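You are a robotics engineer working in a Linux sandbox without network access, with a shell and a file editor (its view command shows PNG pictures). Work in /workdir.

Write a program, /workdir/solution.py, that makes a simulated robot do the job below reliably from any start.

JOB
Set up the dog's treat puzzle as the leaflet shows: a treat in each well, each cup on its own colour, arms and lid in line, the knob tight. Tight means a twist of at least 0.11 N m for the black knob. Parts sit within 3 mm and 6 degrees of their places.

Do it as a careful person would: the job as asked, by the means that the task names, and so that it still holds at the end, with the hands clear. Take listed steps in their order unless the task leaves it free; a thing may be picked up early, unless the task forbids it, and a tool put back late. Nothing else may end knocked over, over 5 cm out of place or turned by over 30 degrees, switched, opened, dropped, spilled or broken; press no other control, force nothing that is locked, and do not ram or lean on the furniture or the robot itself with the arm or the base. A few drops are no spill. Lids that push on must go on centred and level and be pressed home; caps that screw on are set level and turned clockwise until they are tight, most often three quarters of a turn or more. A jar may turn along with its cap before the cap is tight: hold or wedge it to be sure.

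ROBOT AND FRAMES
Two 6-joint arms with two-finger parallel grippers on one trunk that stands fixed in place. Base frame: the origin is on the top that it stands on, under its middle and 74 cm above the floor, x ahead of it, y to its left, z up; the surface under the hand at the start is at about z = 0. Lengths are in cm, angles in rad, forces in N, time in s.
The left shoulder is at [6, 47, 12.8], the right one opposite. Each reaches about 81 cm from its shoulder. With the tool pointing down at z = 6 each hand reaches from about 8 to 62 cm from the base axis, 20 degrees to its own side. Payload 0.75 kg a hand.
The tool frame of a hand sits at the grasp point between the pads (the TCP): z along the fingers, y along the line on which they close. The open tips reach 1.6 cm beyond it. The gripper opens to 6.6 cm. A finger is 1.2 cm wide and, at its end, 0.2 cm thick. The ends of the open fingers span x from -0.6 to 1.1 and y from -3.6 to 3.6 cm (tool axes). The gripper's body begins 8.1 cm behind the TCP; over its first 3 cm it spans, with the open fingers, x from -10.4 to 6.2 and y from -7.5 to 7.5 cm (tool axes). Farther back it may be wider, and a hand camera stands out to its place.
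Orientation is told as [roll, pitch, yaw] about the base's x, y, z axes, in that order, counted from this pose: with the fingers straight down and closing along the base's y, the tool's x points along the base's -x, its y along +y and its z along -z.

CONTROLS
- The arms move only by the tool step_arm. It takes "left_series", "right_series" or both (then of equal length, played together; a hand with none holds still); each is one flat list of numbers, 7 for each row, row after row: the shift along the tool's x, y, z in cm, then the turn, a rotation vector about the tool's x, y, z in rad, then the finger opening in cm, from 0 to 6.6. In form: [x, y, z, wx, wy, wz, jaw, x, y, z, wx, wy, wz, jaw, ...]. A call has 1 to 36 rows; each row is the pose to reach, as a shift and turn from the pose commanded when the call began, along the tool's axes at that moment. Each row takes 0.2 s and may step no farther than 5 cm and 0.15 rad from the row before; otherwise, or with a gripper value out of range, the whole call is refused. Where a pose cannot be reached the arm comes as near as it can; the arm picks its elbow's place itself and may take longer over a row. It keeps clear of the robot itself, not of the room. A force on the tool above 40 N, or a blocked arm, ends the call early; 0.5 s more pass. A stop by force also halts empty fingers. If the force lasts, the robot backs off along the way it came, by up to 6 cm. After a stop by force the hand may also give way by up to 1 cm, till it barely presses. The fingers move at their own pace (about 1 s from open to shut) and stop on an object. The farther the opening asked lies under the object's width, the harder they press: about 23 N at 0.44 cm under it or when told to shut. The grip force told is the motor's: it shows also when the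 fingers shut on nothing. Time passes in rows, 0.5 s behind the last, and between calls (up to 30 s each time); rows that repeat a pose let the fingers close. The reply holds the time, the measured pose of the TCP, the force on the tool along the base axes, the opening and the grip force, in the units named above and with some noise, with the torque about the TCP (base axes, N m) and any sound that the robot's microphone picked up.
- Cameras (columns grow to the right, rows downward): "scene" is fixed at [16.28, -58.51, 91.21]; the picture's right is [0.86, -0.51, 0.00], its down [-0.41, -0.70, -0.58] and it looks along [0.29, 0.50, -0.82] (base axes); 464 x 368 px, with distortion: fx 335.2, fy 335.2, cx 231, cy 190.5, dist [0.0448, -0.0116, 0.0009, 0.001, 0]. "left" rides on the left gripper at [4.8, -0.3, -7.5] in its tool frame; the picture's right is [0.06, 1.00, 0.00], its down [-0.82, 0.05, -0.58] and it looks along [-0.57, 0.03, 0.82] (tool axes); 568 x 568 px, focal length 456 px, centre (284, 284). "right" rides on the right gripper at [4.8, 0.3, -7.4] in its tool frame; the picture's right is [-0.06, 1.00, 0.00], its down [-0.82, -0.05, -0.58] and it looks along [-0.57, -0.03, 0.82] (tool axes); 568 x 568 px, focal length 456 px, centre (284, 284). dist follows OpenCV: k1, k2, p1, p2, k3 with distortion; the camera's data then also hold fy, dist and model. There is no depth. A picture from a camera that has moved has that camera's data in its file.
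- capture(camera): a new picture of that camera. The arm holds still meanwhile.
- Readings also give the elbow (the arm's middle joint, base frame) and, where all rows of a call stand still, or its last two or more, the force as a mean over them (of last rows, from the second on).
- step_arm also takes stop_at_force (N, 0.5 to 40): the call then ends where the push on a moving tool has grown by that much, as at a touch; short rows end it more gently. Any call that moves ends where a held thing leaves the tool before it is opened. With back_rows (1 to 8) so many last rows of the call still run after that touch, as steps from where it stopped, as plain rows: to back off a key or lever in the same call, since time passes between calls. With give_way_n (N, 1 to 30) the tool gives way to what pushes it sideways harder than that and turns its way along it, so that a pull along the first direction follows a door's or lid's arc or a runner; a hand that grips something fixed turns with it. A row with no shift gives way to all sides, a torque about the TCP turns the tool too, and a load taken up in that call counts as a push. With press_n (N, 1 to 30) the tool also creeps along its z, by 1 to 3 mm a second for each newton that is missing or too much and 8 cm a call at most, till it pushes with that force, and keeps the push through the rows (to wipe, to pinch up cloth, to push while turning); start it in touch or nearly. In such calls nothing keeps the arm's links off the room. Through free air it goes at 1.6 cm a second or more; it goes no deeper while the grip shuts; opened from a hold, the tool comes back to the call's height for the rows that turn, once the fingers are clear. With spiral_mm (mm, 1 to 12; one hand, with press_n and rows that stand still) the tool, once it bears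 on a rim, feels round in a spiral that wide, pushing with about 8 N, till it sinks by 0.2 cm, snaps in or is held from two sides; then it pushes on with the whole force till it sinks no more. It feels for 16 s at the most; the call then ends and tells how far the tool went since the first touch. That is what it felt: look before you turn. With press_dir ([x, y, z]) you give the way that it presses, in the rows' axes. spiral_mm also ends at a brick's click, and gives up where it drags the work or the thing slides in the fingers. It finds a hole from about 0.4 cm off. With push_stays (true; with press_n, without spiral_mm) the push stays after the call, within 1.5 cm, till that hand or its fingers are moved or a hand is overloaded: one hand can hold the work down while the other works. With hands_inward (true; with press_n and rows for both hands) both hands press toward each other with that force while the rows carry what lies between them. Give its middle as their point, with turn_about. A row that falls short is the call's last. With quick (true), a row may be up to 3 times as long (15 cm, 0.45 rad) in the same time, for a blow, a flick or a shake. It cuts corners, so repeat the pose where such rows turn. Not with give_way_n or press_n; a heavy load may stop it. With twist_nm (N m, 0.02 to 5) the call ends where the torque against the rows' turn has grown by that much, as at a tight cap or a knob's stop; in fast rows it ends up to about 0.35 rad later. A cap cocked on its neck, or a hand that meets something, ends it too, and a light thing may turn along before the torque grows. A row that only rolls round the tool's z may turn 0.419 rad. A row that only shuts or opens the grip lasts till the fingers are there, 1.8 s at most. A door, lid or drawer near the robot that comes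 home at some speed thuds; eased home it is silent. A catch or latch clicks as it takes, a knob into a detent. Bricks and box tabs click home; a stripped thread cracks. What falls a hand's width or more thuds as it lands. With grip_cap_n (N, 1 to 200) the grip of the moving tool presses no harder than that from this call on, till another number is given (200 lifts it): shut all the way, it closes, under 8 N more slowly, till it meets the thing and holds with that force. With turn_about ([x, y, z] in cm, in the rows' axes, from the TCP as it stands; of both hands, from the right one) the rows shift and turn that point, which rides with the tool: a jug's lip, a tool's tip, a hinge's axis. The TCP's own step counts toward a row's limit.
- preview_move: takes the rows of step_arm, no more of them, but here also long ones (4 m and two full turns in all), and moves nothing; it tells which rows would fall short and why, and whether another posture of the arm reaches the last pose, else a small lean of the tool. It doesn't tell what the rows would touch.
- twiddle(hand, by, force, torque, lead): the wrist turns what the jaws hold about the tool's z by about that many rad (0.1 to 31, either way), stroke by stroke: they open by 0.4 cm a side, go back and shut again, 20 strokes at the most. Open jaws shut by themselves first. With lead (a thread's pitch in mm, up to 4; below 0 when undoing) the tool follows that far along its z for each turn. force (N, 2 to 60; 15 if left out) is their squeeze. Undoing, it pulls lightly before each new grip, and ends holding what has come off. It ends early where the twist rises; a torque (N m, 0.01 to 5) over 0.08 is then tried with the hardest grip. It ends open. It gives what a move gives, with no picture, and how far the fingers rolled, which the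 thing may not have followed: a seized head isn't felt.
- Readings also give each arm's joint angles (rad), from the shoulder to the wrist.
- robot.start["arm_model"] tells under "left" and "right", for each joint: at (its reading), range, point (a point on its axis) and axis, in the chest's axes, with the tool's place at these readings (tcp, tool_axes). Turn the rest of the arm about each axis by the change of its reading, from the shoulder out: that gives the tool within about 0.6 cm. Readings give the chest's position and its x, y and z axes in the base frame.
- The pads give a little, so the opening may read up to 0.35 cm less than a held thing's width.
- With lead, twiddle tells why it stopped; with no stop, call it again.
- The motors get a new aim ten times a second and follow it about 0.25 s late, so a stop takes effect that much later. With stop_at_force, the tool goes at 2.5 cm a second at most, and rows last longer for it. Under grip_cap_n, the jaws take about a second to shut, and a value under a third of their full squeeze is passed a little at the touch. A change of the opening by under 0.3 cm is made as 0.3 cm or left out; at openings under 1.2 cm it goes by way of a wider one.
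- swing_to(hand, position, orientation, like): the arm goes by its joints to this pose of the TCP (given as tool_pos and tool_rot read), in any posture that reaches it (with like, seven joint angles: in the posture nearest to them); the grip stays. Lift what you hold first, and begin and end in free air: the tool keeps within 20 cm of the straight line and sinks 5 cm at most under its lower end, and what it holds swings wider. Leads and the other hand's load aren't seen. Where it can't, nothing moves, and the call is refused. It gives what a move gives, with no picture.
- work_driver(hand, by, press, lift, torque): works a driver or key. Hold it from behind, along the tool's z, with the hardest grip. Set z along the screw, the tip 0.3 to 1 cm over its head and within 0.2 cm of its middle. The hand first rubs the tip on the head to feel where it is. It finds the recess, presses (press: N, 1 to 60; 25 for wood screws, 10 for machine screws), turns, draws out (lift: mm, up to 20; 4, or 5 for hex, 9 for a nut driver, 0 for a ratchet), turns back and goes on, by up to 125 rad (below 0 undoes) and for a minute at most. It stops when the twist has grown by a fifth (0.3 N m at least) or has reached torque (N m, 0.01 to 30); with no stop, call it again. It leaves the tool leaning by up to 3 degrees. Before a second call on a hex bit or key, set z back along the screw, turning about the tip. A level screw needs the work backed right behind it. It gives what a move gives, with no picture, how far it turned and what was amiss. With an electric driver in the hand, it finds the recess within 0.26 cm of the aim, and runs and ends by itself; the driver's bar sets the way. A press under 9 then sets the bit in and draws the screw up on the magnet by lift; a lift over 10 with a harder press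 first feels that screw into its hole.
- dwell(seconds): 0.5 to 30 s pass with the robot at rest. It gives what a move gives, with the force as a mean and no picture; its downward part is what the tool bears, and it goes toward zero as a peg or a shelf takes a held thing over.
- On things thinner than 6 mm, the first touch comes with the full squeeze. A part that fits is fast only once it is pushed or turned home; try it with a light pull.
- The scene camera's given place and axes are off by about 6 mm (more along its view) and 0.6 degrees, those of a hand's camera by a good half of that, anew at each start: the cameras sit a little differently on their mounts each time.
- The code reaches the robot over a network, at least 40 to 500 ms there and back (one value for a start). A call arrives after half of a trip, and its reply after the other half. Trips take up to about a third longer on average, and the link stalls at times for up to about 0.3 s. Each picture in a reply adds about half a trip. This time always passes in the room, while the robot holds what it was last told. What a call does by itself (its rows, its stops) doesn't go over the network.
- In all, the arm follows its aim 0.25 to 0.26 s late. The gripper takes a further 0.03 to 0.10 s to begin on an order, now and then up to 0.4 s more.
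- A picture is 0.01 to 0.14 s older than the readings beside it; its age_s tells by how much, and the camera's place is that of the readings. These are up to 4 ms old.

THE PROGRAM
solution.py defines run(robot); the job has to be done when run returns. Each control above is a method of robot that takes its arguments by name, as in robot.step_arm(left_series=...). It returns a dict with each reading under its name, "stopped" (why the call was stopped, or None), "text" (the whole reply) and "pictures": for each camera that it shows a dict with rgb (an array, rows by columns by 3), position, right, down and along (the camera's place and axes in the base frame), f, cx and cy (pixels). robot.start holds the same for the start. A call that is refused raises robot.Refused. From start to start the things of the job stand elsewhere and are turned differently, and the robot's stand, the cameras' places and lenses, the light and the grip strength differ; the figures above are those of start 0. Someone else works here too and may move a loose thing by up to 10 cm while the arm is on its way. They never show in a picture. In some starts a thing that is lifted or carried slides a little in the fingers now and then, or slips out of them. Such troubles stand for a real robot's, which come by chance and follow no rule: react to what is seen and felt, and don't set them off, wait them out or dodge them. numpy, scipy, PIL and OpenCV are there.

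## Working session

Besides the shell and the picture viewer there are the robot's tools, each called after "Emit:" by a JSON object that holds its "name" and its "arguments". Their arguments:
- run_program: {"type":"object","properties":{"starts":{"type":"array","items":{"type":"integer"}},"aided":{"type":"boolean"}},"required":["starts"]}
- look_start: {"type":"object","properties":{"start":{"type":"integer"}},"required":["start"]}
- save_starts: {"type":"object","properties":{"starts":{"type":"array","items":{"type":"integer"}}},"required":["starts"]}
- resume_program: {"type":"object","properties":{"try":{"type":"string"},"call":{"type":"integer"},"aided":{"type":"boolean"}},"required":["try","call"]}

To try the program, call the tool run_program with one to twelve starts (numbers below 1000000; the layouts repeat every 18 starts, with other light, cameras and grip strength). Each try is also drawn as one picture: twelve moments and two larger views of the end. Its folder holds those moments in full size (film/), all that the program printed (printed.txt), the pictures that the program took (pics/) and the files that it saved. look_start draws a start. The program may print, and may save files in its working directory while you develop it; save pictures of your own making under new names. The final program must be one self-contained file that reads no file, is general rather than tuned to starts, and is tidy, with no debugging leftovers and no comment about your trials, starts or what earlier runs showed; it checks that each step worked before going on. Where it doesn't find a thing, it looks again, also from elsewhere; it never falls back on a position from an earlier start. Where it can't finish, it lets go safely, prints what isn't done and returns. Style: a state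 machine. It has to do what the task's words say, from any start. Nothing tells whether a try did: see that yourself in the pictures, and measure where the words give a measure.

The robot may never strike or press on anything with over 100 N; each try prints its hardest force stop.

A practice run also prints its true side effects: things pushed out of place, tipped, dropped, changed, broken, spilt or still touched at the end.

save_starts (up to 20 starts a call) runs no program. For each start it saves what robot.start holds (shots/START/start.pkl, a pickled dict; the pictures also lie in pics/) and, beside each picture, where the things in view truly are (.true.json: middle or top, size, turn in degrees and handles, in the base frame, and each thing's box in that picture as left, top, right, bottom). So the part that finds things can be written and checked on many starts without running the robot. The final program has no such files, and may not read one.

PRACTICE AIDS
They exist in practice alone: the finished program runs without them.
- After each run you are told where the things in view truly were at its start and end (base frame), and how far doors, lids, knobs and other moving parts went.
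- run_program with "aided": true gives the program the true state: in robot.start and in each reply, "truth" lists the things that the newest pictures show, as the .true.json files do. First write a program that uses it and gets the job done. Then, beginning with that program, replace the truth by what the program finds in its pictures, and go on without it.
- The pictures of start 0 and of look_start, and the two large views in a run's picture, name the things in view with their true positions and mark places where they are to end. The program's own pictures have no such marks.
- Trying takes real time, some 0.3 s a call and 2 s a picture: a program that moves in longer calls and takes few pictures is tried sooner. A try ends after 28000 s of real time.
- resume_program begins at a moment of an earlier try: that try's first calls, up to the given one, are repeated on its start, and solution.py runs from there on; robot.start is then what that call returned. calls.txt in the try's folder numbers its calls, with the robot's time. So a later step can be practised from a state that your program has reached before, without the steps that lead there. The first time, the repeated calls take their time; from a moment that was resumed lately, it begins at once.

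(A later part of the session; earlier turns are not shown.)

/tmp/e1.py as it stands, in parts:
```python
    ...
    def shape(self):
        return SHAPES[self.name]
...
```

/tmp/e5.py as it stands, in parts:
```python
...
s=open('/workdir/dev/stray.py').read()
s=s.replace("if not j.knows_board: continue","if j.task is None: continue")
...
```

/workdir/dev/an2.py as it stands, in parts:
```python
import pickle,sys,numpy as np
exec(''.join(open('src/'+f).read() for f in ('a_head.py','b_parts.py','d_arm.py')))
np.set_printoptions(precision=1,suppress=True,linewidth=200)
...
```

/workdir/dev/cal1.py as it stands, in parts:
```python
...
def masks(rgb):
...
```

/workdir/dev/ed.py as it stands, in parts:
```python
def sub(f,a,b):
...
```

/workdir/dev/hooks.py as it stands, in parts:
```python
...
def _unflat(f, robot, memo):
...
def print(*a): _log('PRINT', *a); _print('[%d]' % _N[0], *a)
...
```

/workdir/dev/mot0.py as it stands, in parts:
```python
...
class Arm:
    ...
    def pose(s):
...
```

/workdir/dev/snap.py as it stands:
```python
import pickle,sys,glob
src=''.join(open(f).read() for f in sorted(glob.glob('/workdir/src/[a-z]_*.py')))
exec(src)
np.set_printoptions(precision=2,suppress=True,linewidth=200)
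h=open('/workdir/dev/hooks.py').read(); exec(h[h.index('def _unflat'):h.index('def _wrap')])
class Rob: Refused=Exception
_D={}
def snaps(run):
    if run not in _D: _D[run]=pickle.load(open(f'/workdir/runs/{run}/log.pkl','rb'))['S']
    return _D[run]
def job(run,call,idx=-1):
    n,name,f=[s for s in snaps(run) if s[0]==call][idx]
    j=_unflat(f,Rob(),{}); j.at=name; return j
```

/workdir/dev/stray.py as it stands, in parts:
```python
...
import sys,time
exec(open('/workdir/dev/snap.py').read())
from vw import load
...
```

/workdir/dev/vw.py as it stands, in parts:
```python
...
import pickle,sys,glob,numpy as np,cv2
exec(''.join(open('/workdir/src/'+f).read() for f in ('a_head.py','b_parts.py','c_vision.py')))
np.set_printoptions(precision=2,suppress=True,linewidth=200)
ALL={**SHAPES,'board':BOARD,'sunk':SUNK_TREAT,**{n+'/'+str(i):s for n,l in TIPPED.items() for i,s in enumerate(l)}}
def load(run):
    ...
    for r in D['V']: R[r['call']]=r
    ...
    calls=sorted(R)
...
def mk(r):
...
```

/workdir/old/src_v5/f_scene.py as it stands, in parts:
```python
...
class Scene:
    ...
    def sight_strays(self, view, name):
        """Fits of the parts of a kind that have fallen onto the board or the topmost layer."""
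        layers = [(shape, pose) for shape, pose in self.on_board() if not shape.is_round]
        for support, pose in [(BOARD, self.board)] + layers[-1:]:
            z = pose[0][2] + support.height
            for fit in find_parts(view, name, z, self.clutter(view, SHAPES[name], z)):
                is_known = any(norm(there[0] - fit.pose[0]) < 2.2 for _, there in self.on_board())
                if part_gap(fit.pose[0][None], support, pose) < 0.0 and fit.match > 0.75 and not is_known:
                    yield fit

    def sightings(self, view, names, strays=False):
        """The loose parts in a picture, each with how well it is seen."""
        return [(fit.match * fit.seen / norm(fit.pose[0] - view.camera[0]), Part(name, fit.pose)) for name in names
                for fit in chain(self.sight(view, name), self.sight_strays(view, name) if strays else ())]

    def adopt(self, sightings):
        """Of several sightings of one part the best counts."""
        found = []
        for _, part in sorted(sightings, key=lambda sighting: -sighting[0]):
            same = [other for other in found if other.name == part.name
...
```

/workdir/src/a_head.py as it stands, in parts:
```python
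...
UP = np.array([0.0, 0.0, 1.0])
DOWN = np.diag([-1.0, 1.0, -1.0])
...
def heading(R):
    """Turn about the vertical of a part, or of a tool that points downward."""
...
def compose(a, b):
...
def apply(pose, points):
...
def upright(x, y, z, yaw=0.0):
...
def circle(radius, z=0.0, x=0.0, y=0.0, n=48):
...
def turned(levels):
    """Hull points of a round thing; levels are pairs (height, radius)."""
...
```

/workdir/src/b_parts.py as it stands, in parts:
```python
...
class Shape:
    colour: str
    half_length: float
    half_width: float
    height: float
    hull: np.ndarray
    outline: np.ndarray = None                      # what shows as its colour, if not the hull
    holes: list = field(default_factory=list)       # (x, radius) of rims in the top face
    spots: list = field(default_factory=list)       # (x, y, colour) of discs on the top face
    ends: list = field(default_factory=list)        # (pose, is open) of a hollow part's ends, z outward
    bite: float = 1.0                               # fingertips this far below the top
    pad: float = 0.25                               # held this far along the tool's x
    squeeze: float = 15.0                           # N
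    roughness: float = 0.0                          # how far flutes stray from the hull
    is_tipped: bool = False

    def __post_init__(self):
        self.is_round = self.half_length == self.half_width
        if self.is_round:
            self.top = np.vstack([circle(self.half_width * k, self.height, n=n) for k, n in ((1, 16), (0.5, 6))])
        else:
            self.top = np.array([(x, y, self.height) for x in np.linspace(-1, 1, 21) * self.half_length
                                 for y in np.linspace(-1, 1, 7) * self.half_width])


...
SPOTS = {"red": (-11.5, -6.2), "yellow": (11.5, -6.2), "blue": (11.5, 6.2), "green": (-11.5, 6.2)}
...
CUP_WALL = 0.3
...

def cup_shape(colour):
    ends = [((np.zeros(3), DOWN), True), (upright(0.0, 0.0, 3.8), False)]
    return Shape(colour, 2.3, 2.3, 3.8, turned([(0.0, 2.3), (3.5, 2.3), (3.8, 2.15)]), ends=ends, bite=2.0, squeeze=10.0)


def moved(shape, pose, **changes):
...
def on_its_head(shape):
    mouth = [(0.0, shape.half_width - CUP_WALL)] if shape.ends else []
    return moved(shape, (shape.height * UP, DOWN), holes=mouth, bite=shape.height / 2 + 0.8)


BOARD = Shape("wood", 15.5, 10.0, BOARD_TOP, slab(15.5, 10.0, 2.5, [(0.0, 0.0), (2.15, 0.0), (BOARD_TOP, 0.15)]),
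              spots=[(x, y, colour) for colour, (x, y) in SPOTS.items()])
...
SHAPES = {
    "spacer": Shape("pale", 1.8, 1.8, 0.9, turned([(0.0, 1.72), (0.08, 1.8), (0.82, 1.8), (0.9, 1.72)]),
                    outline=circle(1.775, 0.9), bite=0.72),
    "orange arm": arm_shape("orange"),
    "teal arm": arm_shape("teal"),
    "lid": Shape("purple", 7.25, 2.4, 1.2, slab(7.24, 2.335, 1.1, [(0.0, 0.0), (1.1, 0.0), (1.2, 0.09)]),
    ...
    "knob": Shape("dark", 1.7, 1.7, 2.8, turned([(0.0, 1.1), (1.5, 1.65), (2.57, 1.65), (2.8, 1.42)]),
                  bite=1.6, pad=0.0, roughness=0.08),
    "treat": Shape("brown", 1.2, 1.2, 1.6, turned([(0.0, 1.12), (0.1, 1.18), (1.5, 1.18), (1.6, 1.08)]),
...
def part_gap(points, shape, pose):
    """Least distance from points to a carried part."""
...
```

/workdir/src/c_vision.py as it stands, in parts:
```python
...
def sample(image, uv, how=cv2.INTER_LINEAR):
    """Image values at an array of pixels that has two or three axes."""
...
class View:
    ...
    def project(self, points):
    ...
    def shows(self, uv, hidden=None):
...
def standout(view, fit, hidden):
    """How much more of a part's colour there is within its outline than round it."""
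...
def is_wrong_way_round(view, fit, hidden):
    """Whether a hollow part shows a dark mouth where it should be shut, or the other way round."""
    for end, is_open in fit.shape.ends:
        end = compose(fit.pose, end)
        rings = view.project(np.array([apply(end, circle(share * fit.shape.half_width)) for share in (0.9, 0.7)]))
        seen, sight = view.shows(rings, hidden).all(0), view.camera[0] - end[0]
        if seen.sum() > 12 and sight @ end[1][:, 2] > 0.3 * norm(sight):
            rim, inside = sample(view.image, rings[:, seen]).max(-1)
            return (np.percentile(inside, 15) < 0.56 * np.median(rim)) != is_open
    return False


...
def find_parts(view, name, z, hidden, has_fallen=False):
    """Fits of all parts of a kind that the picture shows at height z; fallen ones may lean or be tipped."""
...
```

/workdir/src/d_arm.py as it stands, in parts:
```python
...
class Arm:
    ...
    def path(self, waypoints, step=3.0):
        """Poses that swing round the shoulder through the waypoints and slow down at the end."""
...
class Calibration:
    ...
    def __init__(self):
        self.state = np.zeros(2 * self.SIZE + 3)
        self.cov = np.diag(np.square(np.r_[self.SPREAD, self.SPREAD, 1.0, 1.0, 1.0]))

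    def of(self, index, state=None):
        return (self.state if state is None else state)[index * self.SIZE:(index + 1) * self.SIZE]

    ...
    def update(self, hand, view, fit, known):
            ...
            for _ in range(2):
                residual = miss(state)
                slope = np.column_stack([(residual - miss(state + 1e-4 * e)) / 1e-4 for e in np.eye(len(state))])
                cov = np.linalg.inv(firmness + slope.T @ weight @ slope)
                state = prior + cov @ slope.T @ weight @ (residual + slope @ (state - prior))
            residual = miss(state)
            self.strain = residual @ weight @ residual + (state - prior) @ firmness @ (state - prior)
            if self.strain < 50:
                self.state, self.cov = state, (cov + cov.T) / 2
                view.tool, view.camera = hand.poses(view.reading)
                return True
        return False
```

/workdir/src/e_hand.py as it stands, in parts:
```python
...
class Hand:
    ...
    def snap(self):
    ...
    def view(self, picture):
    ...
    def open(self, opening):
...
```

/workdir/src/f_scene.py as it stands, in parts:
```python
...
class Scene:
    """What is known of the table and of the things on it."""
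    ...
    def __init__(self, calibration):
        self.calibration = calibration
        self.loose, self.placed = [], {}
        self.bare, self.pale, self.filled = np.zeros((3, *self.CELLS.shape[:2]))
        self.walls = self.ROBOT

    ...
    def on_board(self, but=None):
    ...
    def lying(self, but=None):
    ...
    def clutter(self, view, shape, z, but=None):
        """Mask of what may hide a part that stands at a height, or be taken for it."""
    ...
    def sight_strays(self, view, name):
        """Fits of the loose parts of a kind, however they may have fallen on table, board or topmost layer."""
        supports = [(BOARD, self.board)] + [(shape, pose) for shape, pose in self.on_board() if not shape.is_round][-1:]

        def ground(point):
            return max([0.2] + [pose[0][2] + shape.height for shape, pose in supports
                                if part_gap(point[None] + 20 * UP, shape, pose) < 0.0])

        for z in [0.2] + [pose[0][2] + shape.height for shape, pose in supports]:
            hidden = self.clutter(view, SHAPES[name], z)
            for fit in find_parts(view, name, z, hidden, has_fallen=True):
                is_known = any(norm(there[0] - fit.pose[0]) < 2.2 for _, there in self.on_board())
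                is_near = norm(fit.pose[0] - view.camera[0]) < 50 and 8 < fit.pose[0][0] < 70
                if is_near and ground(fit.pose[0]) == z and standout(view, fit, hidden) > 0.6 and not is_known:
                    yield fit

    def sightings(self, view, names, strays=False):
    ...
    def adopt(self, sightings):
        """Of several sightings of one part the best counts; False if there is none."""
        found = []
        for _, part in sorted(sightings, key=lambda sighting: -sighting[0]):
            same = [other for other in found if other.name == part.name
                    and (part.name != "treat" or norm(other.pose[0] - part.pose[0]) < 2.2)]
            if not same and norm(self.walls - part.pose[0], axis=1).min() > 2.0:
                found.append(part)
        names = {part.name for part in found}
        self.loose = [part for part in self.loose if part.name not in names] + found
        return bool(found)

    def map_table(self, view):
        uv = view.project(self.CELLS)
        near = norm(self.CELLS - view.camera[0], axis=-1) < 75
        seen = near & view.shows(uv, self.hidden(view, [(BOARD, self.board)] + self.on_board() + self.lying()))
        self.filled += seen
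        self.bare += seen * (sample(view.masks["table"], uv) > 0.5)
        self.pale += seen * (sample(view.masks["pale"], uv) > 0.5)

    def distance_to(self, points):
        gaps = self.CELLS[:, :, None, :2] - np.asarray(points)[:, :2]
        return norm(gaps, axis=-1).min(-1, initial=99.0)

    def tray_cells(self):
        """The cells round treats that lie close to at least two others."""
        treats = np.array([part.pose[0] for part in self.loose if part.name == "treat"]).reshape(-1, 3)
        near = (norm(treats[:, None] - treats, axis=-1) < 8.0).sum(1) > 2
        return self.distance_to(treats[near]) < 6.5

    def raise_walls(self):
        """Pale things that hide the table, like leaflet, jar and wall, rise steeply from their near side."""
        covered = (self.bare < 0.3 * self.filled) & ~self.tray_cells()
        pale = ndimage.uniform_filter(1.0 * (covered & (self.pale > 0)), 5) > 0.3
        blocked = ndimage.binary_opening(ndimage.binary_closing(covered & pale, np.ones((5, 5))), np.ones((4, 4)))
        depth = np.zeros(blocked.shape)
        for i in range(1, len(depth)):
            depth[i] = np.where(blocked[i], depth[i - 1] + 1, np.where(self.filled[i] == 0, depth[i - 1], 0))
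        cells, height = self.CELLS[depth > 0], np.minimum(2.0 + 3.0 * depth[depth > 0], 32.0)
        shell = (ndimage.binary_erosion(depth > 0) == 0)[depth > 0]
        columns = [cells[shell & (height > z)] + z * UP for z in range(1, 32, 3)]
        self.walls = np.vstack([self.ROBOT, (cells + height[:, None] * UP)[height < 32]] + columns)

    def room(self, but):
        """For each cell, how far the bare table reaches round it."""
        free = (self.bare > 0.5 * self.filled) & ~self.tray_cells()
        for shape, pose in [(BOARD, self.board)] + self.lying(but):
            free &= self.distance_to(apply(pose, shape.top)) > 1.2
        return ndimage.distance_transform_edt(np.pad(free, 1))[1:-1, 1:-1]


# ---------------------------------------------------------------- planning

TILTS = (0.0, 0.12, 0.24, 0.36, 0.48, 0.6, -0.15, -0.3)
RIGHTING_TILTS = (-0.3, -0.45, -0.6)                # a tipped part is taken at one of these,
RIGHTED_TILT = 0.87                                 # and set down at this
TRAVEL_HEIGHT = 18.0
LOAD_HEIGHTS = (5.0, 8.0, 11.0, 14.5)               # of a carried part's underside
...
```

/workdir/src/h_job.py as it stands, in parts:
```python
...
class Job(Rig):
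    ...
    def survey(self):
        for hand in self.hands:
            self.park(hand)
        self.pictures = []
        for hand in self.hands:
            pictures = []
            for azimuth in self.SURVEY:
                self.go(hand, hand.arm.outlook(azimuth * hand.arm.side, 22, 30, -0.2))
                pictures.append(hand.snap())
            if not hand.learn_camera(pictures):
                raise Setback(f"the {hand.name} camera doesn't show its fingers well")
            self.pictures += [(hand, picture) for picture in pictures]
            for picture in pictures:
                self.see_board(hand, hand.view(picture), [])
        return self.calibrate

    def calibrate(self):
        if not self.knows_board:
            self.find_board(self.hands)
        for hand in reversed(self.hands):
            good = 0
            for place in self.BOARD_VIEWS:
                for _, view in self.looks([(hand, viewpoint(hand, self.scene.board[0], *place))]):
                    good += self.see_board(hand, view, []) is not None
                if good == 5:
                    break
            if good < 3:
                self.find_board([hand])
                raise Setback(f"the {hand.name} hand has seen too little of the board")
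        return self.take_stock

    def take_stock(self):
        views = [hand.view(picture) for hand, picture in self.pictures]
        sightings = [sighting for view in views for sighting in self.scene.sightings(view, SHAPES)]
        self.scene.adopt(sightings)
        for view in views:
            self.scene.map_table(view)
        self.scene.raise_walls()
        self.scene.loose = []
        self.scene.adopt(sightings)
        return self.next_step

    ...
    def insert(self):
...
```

View /workdir/dev/v.png

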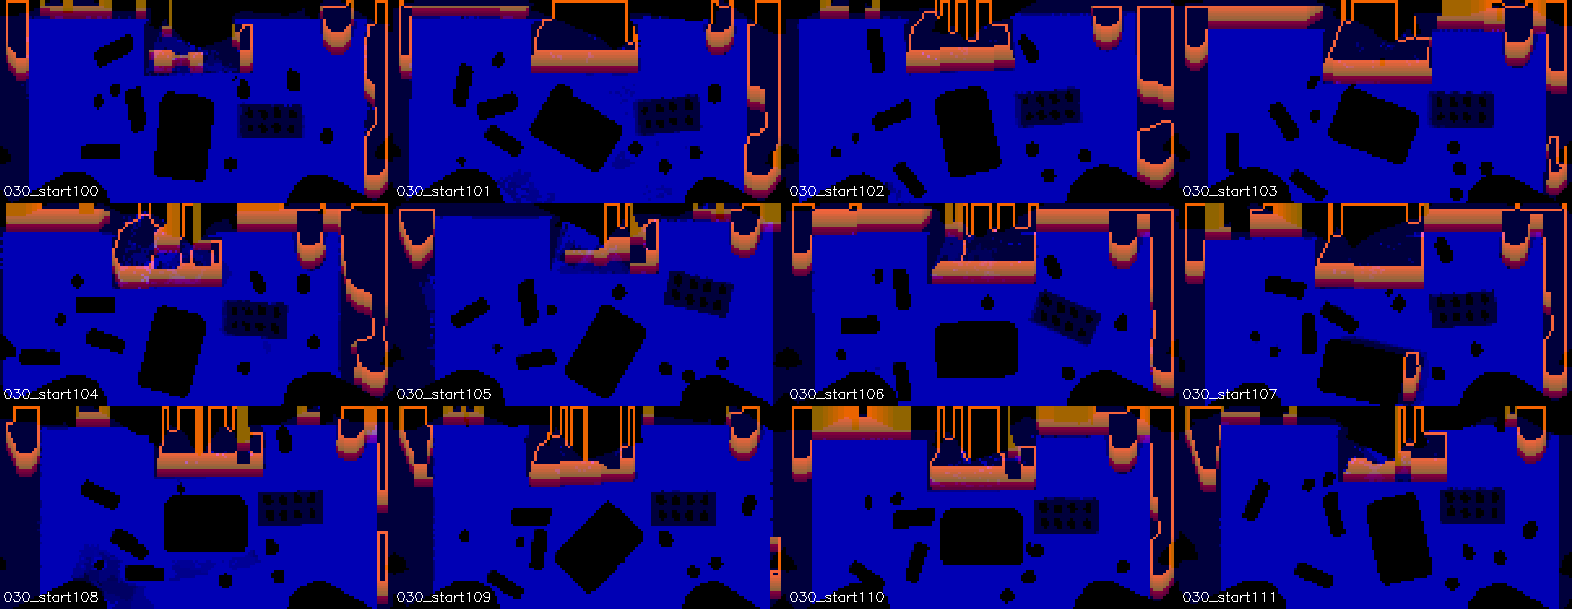

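```bash
cd /workdir; cat dev/ed.py; awk '$1>=325 && $1<=353' runs/029_start5/log.txt | grep "load\|refit\|adopt\|PRINT" | cut -c1-150; echo;  awk '$1>=315 && $1<=345' runs/029_start1/log.txt | grep "load\|refit\|adopt\|PRINT" | cut -c1-150; python3 dev/vw.py 029_start5 340:134,60,300 342:134,100,300 346:134,100,300 349:134,100,300
```

```text
def sub(f,a,b):
    s=open('/workdir/src/'+f).read(); assert s.count(a)==1,(f,a,s.count(a)); open('/workdir/src/'+f,'w').write(s.replace(a,b))
 329   load seen 0.57 match 1.00 d [-0.03 -0.02  0.01] [ 0. -0. -0.] at [-0.11 -0.02  2.62] open 3.27
 331 PRINT DROP knob
 335   adopt [('knob', [40.4, 31.7, 0.1], 'yaw 59 lean 0')]
 338   refit knob seen 1.00 match 1.00 tw [ 0.22  0.28 -0.29] [-0. -0. -0.]
 340   refit knob seen 1.00 match 1.00 tw [ 0.02  0.01 -0.24] [-0. -0. -0.]
 346   load seen 0.57 match 0.76 d [-0.03  0.   -0.06] [-0. -0.  0.] at [-0.01  0.    2.63] open 3.27
 349   load seen 0.57 match 0.82 d [ 0.01 -0.03 -0.05] [-0. -0.  0.] at [ 0.   -0.02  2.58] open 3.27
 351   load seen 0.57 match 0.88 d [ 0.05  0.   -0.05] [-0. -0.  0.] at [ 0.05 -0.02  2.53] open 3.27

 324   adopt [('knob', [43.3, 25.6, 0.2], 'yaw 105 lean 0')]
 327   refit knob seen 1.00 match 0.92 tw [ 0.08 -0.08 -0.02] [-0. -0.  0.]
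 329   refit knob seen 1.00 match 0.88 tw [-0.04 -0.05 -0.06] [-0.  0. -0.]
 335   load seen 0.63 match 0.82 d [ 0.01 -0.03 -0.02] [ 0. -0.  0.] at [ 0.37 -0.03  2.72] open 3.22
 338   load seen 0.63 match 0.82 d [-0.01 -0.01 -0.  ] [-0. -0.  0.] at [ 0.36 -0.04  2.72] open 3.22
 340   load seen 0.65 match 0.92 d [ 0.02 -0.01 -0.01] [ 0. -0.  0.] at [ 0.38 -0.05  2.71] open 3.22Traceback (most recent call last):
  File "/workdir/dev/vw.py", line 36, in <module>
    c,*crop=a.split(':'); r=R[int(c)]; crop=[int(x) for x in crop[0].split(',')] if crop else None
                            ~^^^^^^^^
KeyError: 342
```

```bash
cd /workdir; python3 dev/vw.py 029_start5 335- 338:134,0,300- 340:134,30,300- 346:134,100,300; cp dev/v.png dev/v1.png; python3 dev/vw.py 029_start1 324- 327:134,0,300- 329:134,30,300- 335:134,100,300; python3 -c "
import cv2,numpy as np
cv2.imwrite('/workdir/dev/v.png',np.vstack([cv2.imread('/workdir/dev/v1.png'),cv2.imread('/workdir/dev/v.png')]))"
```

```text
(no output)
```

View /workdir/dev/v.png

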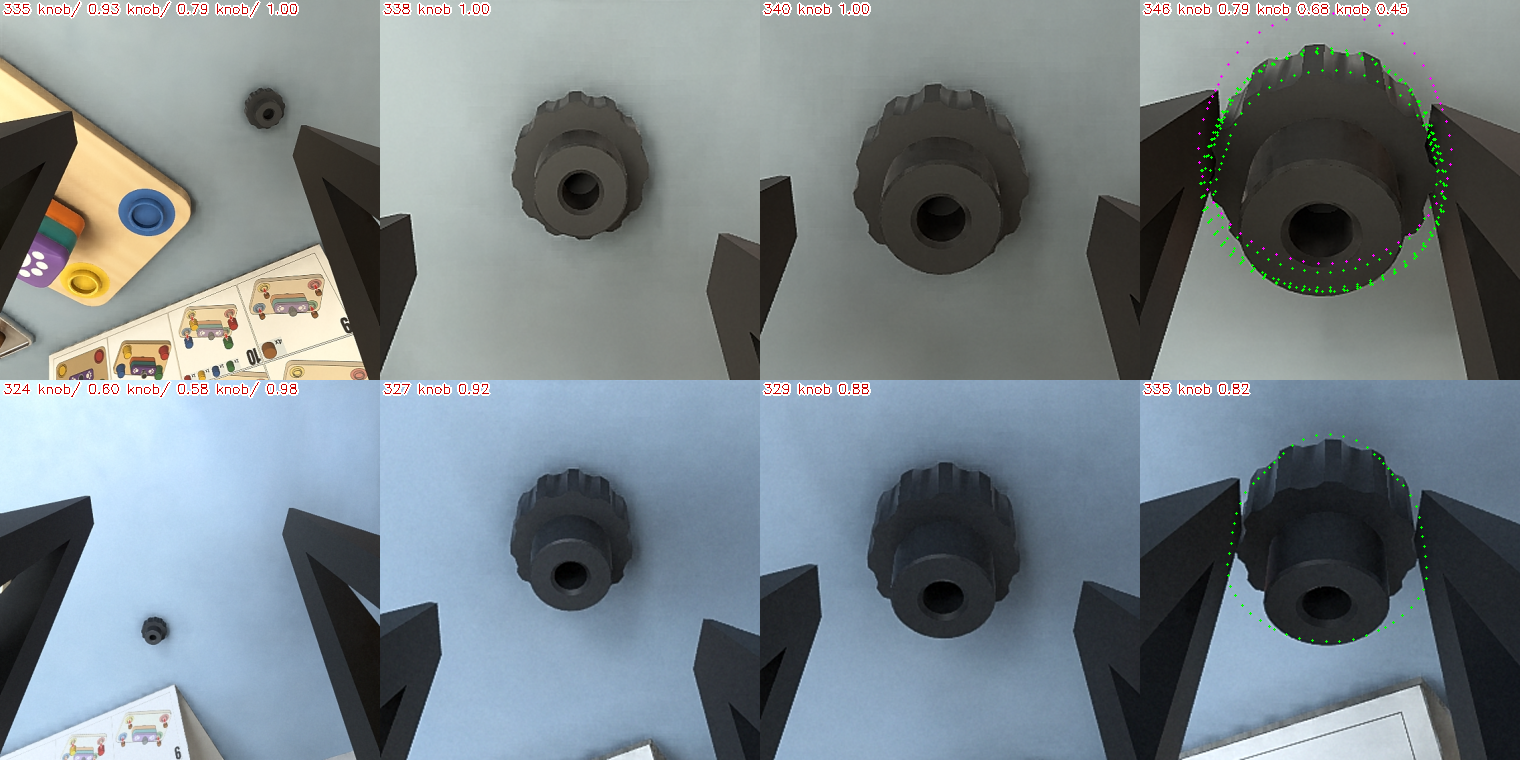

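```bash
cd /workdir; cat > /tmp/e.py <<'E'
import sys; sys.path.insert(0,'/workdir/dev')
from ed import sub
sub('b_parts.py','''    ends: list = field(default_factory=list)        # (pose, is open) of a hollow part's ends, z outward
''','''    ends: list = field(default_factory=list)        # (pose, is open) of a hollow part's ends, z outward
    mouth: tuple = ()                               # radii that lie on the rim of its mouth and within it
''')
sub('b_parts.py','''def cup_shape(colour):
    ends = [((np.zeros(3), DOWN), True), (upright(0.0, 0.0, 3.8), False)]
    return Shape(colour, 2.3, 2.3, 3.8, turned([(0.0, 2.3), (3.5, 2.3), (3.8, 2.15)]), ends=ends, bite=2.0, squeeze=10.0)
''','''def open_below(height):
    return [((np.zeros(3), DOWN), True), (upright(0.0, 0.0, height), False)]


def cup_shape(colour):
    return Shape(colour, 2.3, 2.3, 3.8, turned([(0.0, 2.3), (3.5, 2.3), (3.8, 2.15)]),
                 ends=open_below(3.8), mouth=(2.07, 1.61), bite=2.0, squeeze=10.0)
''')
sub('b_parts.py','''    mouth = [(0.0, shape.half_width - CUP_WALL)] if shape.ends else []
    return moved(shape, (shape.height * UP, DOWN), holes=mouth, bite=shape.height / 2 + 0.8)
''','''    holes = [(0.0, shape.half_width - CUP_WALL)] if shape.colour in SPOTS else []
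    return moved(shape, (shape.height * UP, DOWN), holes=holes, bite=shape.height / 2 + 0.8)
''')
sub('b_parts.py','''                  bite=1.6, pad=0.0, roughness=0.08),''','''                  ends=open_below(2.8), mouth=(0.85, 0.3), bite=1.6, pad=0.0, roughness=0.08),''')
sub('c_vision.py','''circle(share * fit.shape.half_width)) for share in (0.9, 0.7)]))''','''circle(radius)) for radius in fit.shape.mouth]))''')
E
python3 /tmp/e.py; cat > /tmp/t2.py <<'E'
import sys,glob; sys.path.insert(0,'/workdir/dev')
from vw import *
def ratio(view,shape,pose):
    for end, is_open in shape.ends:
        end = compose(pose, end)
        rings = view.project(np.array([apply(end, circle(radius)) for radius in shape.mouth]))
        seen, sight = view.shows(rings).all(0), view.camera[0] - end[0]
        if seen.sum() > 12 and sight @ end[1][:, 2] > 0.3 * norm(sight):
            rim, inside = sample(view.image, rings[:, seen]).max(-1)
            return np.percentile(inside, 15) / np.median(rim),is_open,norm(sight),np.median(rim)
for run in sorted(sum([glob.glob('/workdir/runs/'+a+'*') for a in ('024','029','030')],[])):
    run=run.split('/')[-1]; R=load(run); out=[]
    for c,r in R.items():
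        fs=[f for f in r['fits'] if f[0] and f[0].startswith('knob') and f[2]>.7 and f[3]>.45 and r['opening']>4]
        if not fs: continue
        f=max(fs,key=lambda f:f[2]-.04*('/' in f[0])); 
        if f[1][0][2]>9: continue
        v=mk(r); v.camera=f[4]; q=ratio(v,ALL[f[0]],f[1])
        if q: out.append('%d%s:%.2f%s(%d,%d)'%(c,f[0][4:],q[0],'o'*q[1],q[2],q[3]))
    print(run,' '.join(out))
E
python3 /tmp/t2.py | cut -c1-330
```

```text
024_start1 8:0.99(38,95) 10:0.99(39,79) 12:0.98(42,90)
024_start10 6:0.99(42,79) 8:0.99(42,69) 12:0.63(48,64) 278:0.98(14,77) 280:0.95(11,64)
024_start12 4:0.99(37,74) 6:0.97(36,80) 8:0.98(37,67) 259:0.97(13,71) 261:0.98(10,64)
024_start13 9:0.98(47,68) 248:0.94(14,39) 250:0.99(11,26)
024_start14 5:0.97(39,63) 7:0.99(39,55) 9:0.99(41,44) 270:1.00(14,59) 272:1.01(11,55)
024_start15 7:1.00(37,117) 9:0.99(35,105) 11:0.98(37,72) 254:0.92(14,60) 256:0.97(10,50)
024_start17 6:0.98(36,92) 8:0.99(37,76) 10:0.99(41,60) 257:0.99(14,87) 259:0.99(11,65)
024_start2 7:0.97(42,69) 9:0.99(43,58) 293:0.96(13,64) 295:0.94(10,59)
024_start4 8:0.98(38,85) 23:0.45(48,67) 268:0.91(14,60) 275:0.99(21,77) 278:0.93(14,44) 280:0.99(11,46)
024_start7 5:0.99(42,71) 7:0.99(39,78) 9:0.99(39,68) 280:0.91(13,65) 282:0.96(10,55)
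024_start8 6:0.99(44,82) 280:0.99(13,89) 282:1.00(11,78)
024_start9 9:0.98(44,75) 11:0.99(46,72) 312:0.96(14,70) 314:0.97(10,52)
029_start0 9:1.00(57,76) 11:0.99(57,77)
029_start1 8:0.99(39,92) 10:0.99(39,80) 12:0.99(42,90) 295:0.97(14,64) 297:0.97(11,56) 310/0:0.57(51,84) 324:0.31(37,59) 327:0.06(15,51) 329:0.05(11,43) 387/0:0.95(34,61) 410:0.99(26,83) 413:0.99(14,75) 415:0.97(11,69)
029_start11 4:0.98(35,95) 6:0.97(34,90) 8:0.98(36,69) 12:0.70(64,101) 316:0.96(13,72) 318:0.96(10,63)
029_start14 5:0.99(39,60) 7:0.98(39,56) 9:0.97(41,44) 13:1.01(62,192)
029_start16 7:0.98(48,78) 9:0.97(49,64) 349:0.98(14,79) 351:0.96(12,71)
029_start3 8:0.99(52,82) 12:0.96(70,47) 378:0.98(14,57) 380:0.99(11,46)
029_start5 4:0.99(35,95) 6:0.99(34,98) 8:0.99(35,82) 321:0.96(13,63) 323:0.97(10,57) 335:0.41(26,56) 338:0.26(13,72) 340:0.32(10,50) 368/0:0.30o(38,50)
029_start6 4:0.99(40,59) 6:0.98(41,52) 12:0.97(66,110) 15:1.00(41,72) 17:0.79(41,98) 322:0.98(14,63) 324:0.98(11,61)
030_start100 6:0.99(42,70) 8:0.98(42,60) 253:0.98(13,68) 255:0.98(10,60)
030_start101 4:0.99(35,98) 6:0.98(35,96) 8:0.98(37,77) 12:0.39(47,92) 15:0.58(39,93) 17:0.99(42,112) 259:0.97(14,80) 261:0.97(11,75)
030_start102 4:0.99(37,89) 6:0.98(36,89) 8:0.99(38,68) 258:0.98(14,73) 260:0.98(11,67)
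030_start103 9:0.95(48,70) 13:0.77(67,99)
030_start104 5:1.01(39,70) 7:0.97(39,57) 9:0.98(41,43) 16:1.01(40,93) 18:0.97(35,113) 262:0.96(14,65) 264:0.99(11,57)
030_start105 7:0.99(36,83) 9:0.97(35,80) 11:0.97(37,67) 257:0.92(13,50) 259:0.96(10,46)
030_start106 7:0.99(47,73) 9:0.99(48,59) 268:0.98(14,74) 270:0.97(11,65)
030_start107 4:0.99(38,100) 6:0.99(37,95) 8:0.99(38,77) 10:0.98(41,57) 12:1.17(49,62) 21:0.98(69,116) 23:1.05(47,59) 249:0.99(14,82) 251:0.98(12,78)
030_start108 9:0.99(56,87) 11:0.99(57,83) 24:0.98(49,65) 272:0.95(14,56) 274:0.98(10,56) 355:0.77(35,102)
030_start109 8:0.99(38,90) 10:0.98(38,81) 273:0.96(13,59) 275:0.96(10,54)
030_start110 6:0.99(42,68) 8:0.99(43,55) 273:0.96(13,58) 275:0.95(10,51)
030_start111 7:0.99(67,101) 9:0.99(52,53) 335:0.97(15,58) 337:0.98(11,44)
```

```bash
cd /workdir; cat > /tmp/e.py <<'E'
import sys; sys.path.insert(0,'/workdir/dev')
from ed import sub
F='f_scene.py'
sub(F,'''        self.bare, self.pale, self.filled = np.zeros((3, *self.CELLS.shape[:2]))
''','''        self.bare, self.tray = np.zeros((2, *self.CELLS.shape[:2]), bool)
''')
sub(F,'''        supports = [(BOARD, self.board)] + [(shape, pose) for shape, pose in self.on_board() if not shape.is_round][-1:]

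        def ground(point):
            return max([0.2] + [pose[0][2] + shape.height for shape, pose in supports
                                if part_gap(point[None] + 20 * UP, shape, pose) < 0.0])

        for z in [0.2] + [pose[0][2] + shape.height for shape, pose in supports]:
            hidden = self.clutter(view, SHAPES[name], z)
            for fit in find_parts(view, name, z, hidden, has_fallen=True):
                is_known = any(norm(there[0] - fit.pose[0]) < 2.2 for _, there in self.on_board())
                is_near = norm(fit.pose[0] - view.camera[0]) < 50 and 8 < fit.pose[0][0] < 70
                if is_near and ground(fit.pose[0]) == z and standout(view, fit, hidden) > 0.6 and not is_known:
                    yield fit
''','''        layers = [(shape, pose) for shape, pose in self.on_board() if not shape.is_round]
        supports = [(BOARD, self.board)] + layers[-1:] + [
            (part.shape, upright(*part.pose[0][:2], 0.0, heading(part.pose[1])))
            for part in self.loose if part.name != name and not SHAPES[part.name].is_round]

        def ground(point):
            return max([0.2] + [pose[0][2] + shape.height for shape, pose in supports
                                if part_gap(point[None] + 20 * UP, shape, pose) < 0.0])

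        for z in {0.2} | {pose[0][2] + shape.height for shape, pose in supports}:
            hidden = self.clutter(view, SHAPES[name], z)
            for fit in find_parts(view, name, z, hidden, has_fallen=True):
                is_known = any(norm(there[0] - fit.pose[0]) < 2.2 for _, there in self.on_board())
                is_near = norm(fit.pose[0] - view.camera[0]) < 50
                if is_near and ground(fit.pose[0]) == z and standout(view, fit, hidden) > 0.6 and not is_known:
                    yield fit
''')
sub(F,'''"""Fits of the loose parts of a kind, however they may have fallen on table, board or topmost layer."""''',
'''"""Fits of the loose parts of a kind, however they may have fallen on the table or on something flat."""''')
sub(F,'''            if not same and norm(self.walls - part.pose[0], axis=1).min() > 2.0:
''','''            if not same and -2.0 < part.pose[0][0] < 76.0 and norm(self.walls - part.pose[0], axis=1).min() > 2.0:
''')
s=open('/workdir/src/'+F).read()
a=s.index('    def map_table(self, view):'); b=s.index('    def room(self, but):')
s=s[:a]+'''    def distance_to(self, points):
        gaps = self.CELLS[:, :, None, :2] - np.asarray(points)[:, :2]
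        return norm(gaps, axis=-1).min(-1, initial=99.0)

    def map_table(self, views):
        """Notes where the table is bare, where the tray is, and what stands in the way."""
        treats = np.array([part.pose[0] for part in self.loose if part.name == "treat"]).reshape(-1, 3)
        is_among_others = (norm(treats[:, None] - treats, axis=-1) < 8.0).sum(1) > 2
        self.tray = self.tray | (self.distance_to(treats[is_among_others]) < 6.5)
        shown, bare, pale = np.zeros((3, *self.bare.shape))
        for view in views:
            uv, near = view.project(self.CELLS), norm(self.CELLS - view.camera[0], axis=-1) < 75
            seen = near & view.shows(uv, self.hidden(view, [(BOARD, self.board)] + self.on_board() + self.lying()))
            shown += seen
            bare += seen * (sample(view.masks["table"], uv) > 0.5)
            pale += seen * (sample(view.masks["pale"] + view.masks["wood"], uv) > 0.5)
        self.bare = (bare > 0.5 * shown) & ~self.tray
        plain = ndimage.binary_opening(self.bare, np.ones((3, 3)))
        is_beyond_edge = (np.cumsum(plain, axis=1) == 0) | (np.cumsum(plain[:, ::-1], axis=1)[:, ::-1] == 0)
        shown[is_beyond_edge & (np.abs(self.CELLS[..., 1]) > 50)] = 0
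        covered = (bare < 0.3 * shown) & ~self.tray
        covered &= ndimage.uniform_filter(1.0 * (covered & (pale > 0)), 5) > 0.3
        self.raise_walls(ndimage.binary_opening(ndimage.binary_closing(covered, np.ones((5, 5))), np.ones((4, 4))), shown == 0)

    def raise_walls(self, blocked, unseen):
        """What hides the table rises from its near side: leaning back if it is broad, else upright like the tin."""
        depth = np.zeros(blocked.shape)
        for i in range(1, len(depth)):
            depth[i] = np.where(blocked[i], depth[i - 1] + 1, depth[i - 1] * unseen[i])
        taken = depth > 0
        is_broad = ndimage.binary_dilation(ndimage.binary_opening(taken, np.ones((1, 20))), np.ones((11, 1)))
        cells, height = self.CELLS[taken], np.clip(2.0 + 3.0 * depth, 14.0 * ~is_broad, 32.0)[taken]
        shell = ~ndimage.binary_erosion(taken)[taken]
        columns = [cells[shell & (height > z)] + z * UP for z in range(1, 32, 3)]
        self.walls = np.vstack([self.ROBOT, (cells + height[:, None] * UP)[height < 32]] + columns)

'''+s[b:]
open('/workdir/src/'+F,'w').write(s)
sub(F,'''        free = (self.bare > 0.5 * self.filled) & ~self.tray_cells()
''','''        free = self.bare.copy()
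''')
sub('h_job.py','''        self.scene.adopt(sightings)
        for view in views:
            self.scene.map_table(view)
        self.scene.raise_walls()
        self.scene.loose = []
''','''        self.scene.loose, self.scene.walls = [], Scene.ROBOT
        self.scene.adopt(sightings)
        self.scene.map_table(views)
        self.scene.loose = []
''')
sub('d_arm.py','''1.0, 1.0, 1.0]))

''','''1.0, 1.0, 1.0]))
        self.board_has_moved = False

''')
sub('d_arm.py','''                self.state, self.cov = state, (cov + cov.T) / 2
''','''                self.board_has_moved |= known and norm(state[-3:-1] - self.state[-3:-1]) > 2.5 * has_moved + 99 * (not has_moved)
                self.state, self.cov = state, (cov + cov.T) / 2
''')
sub('d_arm.py','''known and norm(state[-3:-1] - self.state[-3:-1]) > 2.5 * has_moved + 99 * (not has_moved)''','''known and has_moved''')
sub('h_job.py','''        self.pictures = []
        for hand in self.hands:
            pictures = []''','''        self.pictures, self.calibration.board_has_moved = [], False
        for hand in self.hands:
            pictures = []''')
sub('h_job.py','''        return self.take_stock
''','''        return self.survey if self.calibration.board_has_moved else self.take_stock
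''')
E
python3 /tmp/e.py; grep -c "strain" runs/030*/log.txt | head -1; cat > dev/walls.py <<'E'
exec(open('/workdir/dev/snap.py').read())
import sys; sys.path.insert(0,'/workdir/dev')
import vw
def paint(sc):
    H=np.zeros(sc.CELLS.shape[:2])
    for x,y,z in sc.walls[len(sc.ROBOT):]:
        i,k=int(round(x-sc.CELLS[0,0,0])),int(round(y+75)); H[i,k]=max(H[i,k],z)
    im=np.zeros((*H.shape,3),np.uint8); im[...,0]=sc.bare*160; im[...,2]=np.where(H>0,60+H*6,0); im[...,1]=(H>=12)*100
    return cv2.resize(im[::-1,::-1],None,fx=2.6,fy=2.6,interpolation=cv2.INTER_NEAREST)
ims=[]
for r in sys.argv[1:]:
    S=snaps(r); k=[s for s in S if s[1]=='take_stock'][0]; j=_unflat(k[2],Rob(),{}); R=vw.load(r)
    j.scene.bare,j.scene.tray=np.zeros((2,*j.scene.CELLS.shape[:2]),bool)
    for h,p in j.pictures: p['rgb']=cv2.imread(R[p['call']]['file'])[...,::-1].copy()
    j.take_stock(); print(r,len(j.scene.loose),end='; ')
    im=paint(j.scene); cv2.putText(im,r,(3,195),0,.45,(255,255,255),1); ims.append(im)
ims+=[ims[0]*0]*(-len(ims)%4)
cv2.imwrite('/workdir/dev/v.png',np.vstack([np.hstack(ims[i:i+4]) for i in range(0,len(ims),4)]))
E
python3 dev/walls.py $(ls runs | grep ^030) 024_start{2,4,7,8,9} 029_start{5,6,16}
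```

```text
runs/030_start100/log.txt:86
030_start100 17; 030_start101 17; 030_start102 17; 030_start103 18; 030_start104 17; 030_start105 18; 030_start106 17; 030_start107 18; 030_start108 19; 030_start109 17; 030_start110 18; 030_start111 18; 024_start2 19; 024_start4 18; 024_start7 18; 024_start8 18; 024_start9 18; 029_start5 17; 029_start6 17; 029_start16 17; 
```

View /workdir/dev/v.png

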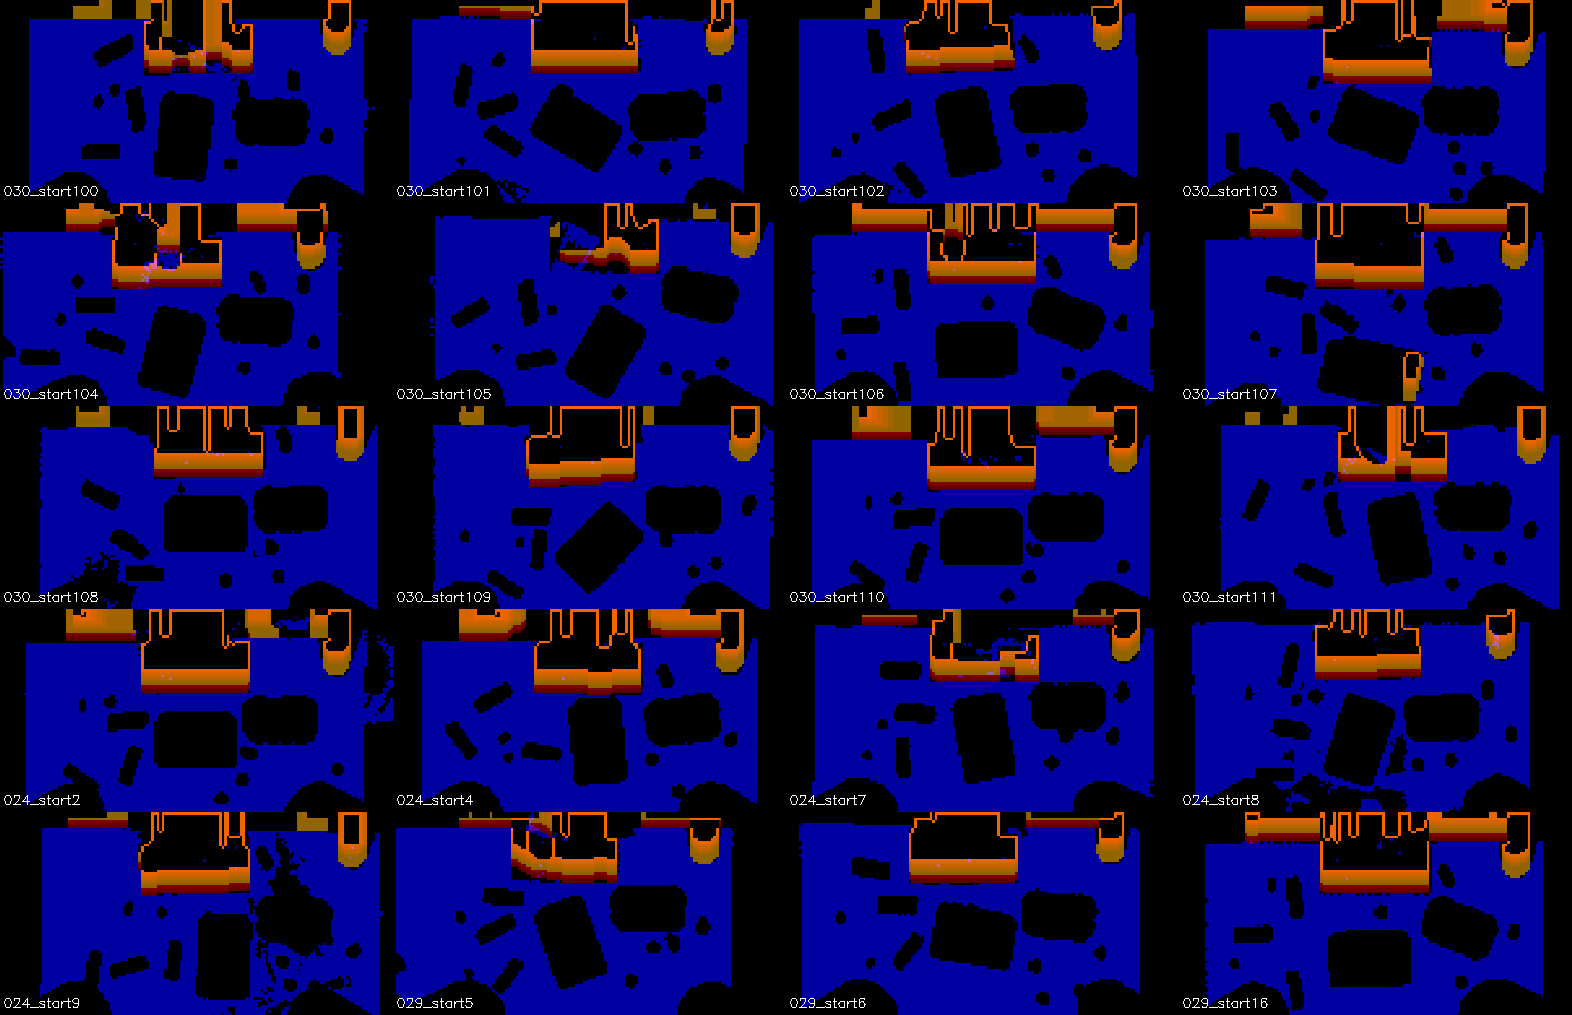

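```bash
cd /workdir; cat > /tmp/t.py <<'E'
exec(open('/workdir/dev/snap.py').read())
import sys; sys.path.insert(0,'/workdir/dev')
import vw
for r in '030_start103 030_start105 030_start107 030_start108 030_start110 030_start111 024_start2 024_start4 024_start7 024_start8 024_start9'.split():
    S=snaps(r); k=[s for s in S if s[1]=='take_stock'][0]; j=_unflat(k[2],Rob(),{}); R=vw.load(r)
    j.scene.bare,j.scene.tray=np.zeros((2,*j.scene.CELLS.shape[:2]),bool)
    for h,p in j.pictures: p['rgb']=cv2.imread(R[p['call']]['file'])[...,::-1].copy()
    j.take_stock(); T=np.array([p.pose[0] for p in j.scene.loose if p.name=='treat'])
    print(r,[t.round(1).tolist() for t in T if (norm(T-t,axis=1)<8).sum()<3])
E
python3 /tmp/t.py
```

```text
030_start103 [[61.6, -2.5, 0.4]]
030_start105 [[52.8, 26.0, 0.4]]
030_start107 [[37.4, 8.9, 0.4]]
030_start108 [[20.8, 24.8, 0.4], [20.6, 14.7, 0.4]]
030_start110 [[42.6, 33.4, 0.4]]
030_start111 [[63.9, -8.7, 0.4]]
024_start2 [[42.6, 33.5, 0.4], [60.9, -1.7, 0.4]]
024_start4 [[28.4, 12.6, 0.4]]
024_start7 [[46.3, 32.4, 0.4]]
024_start8 [[39.2, 38.7, 0.4]]
024_start9 [[26.9, 19.4, 0.4]]
```

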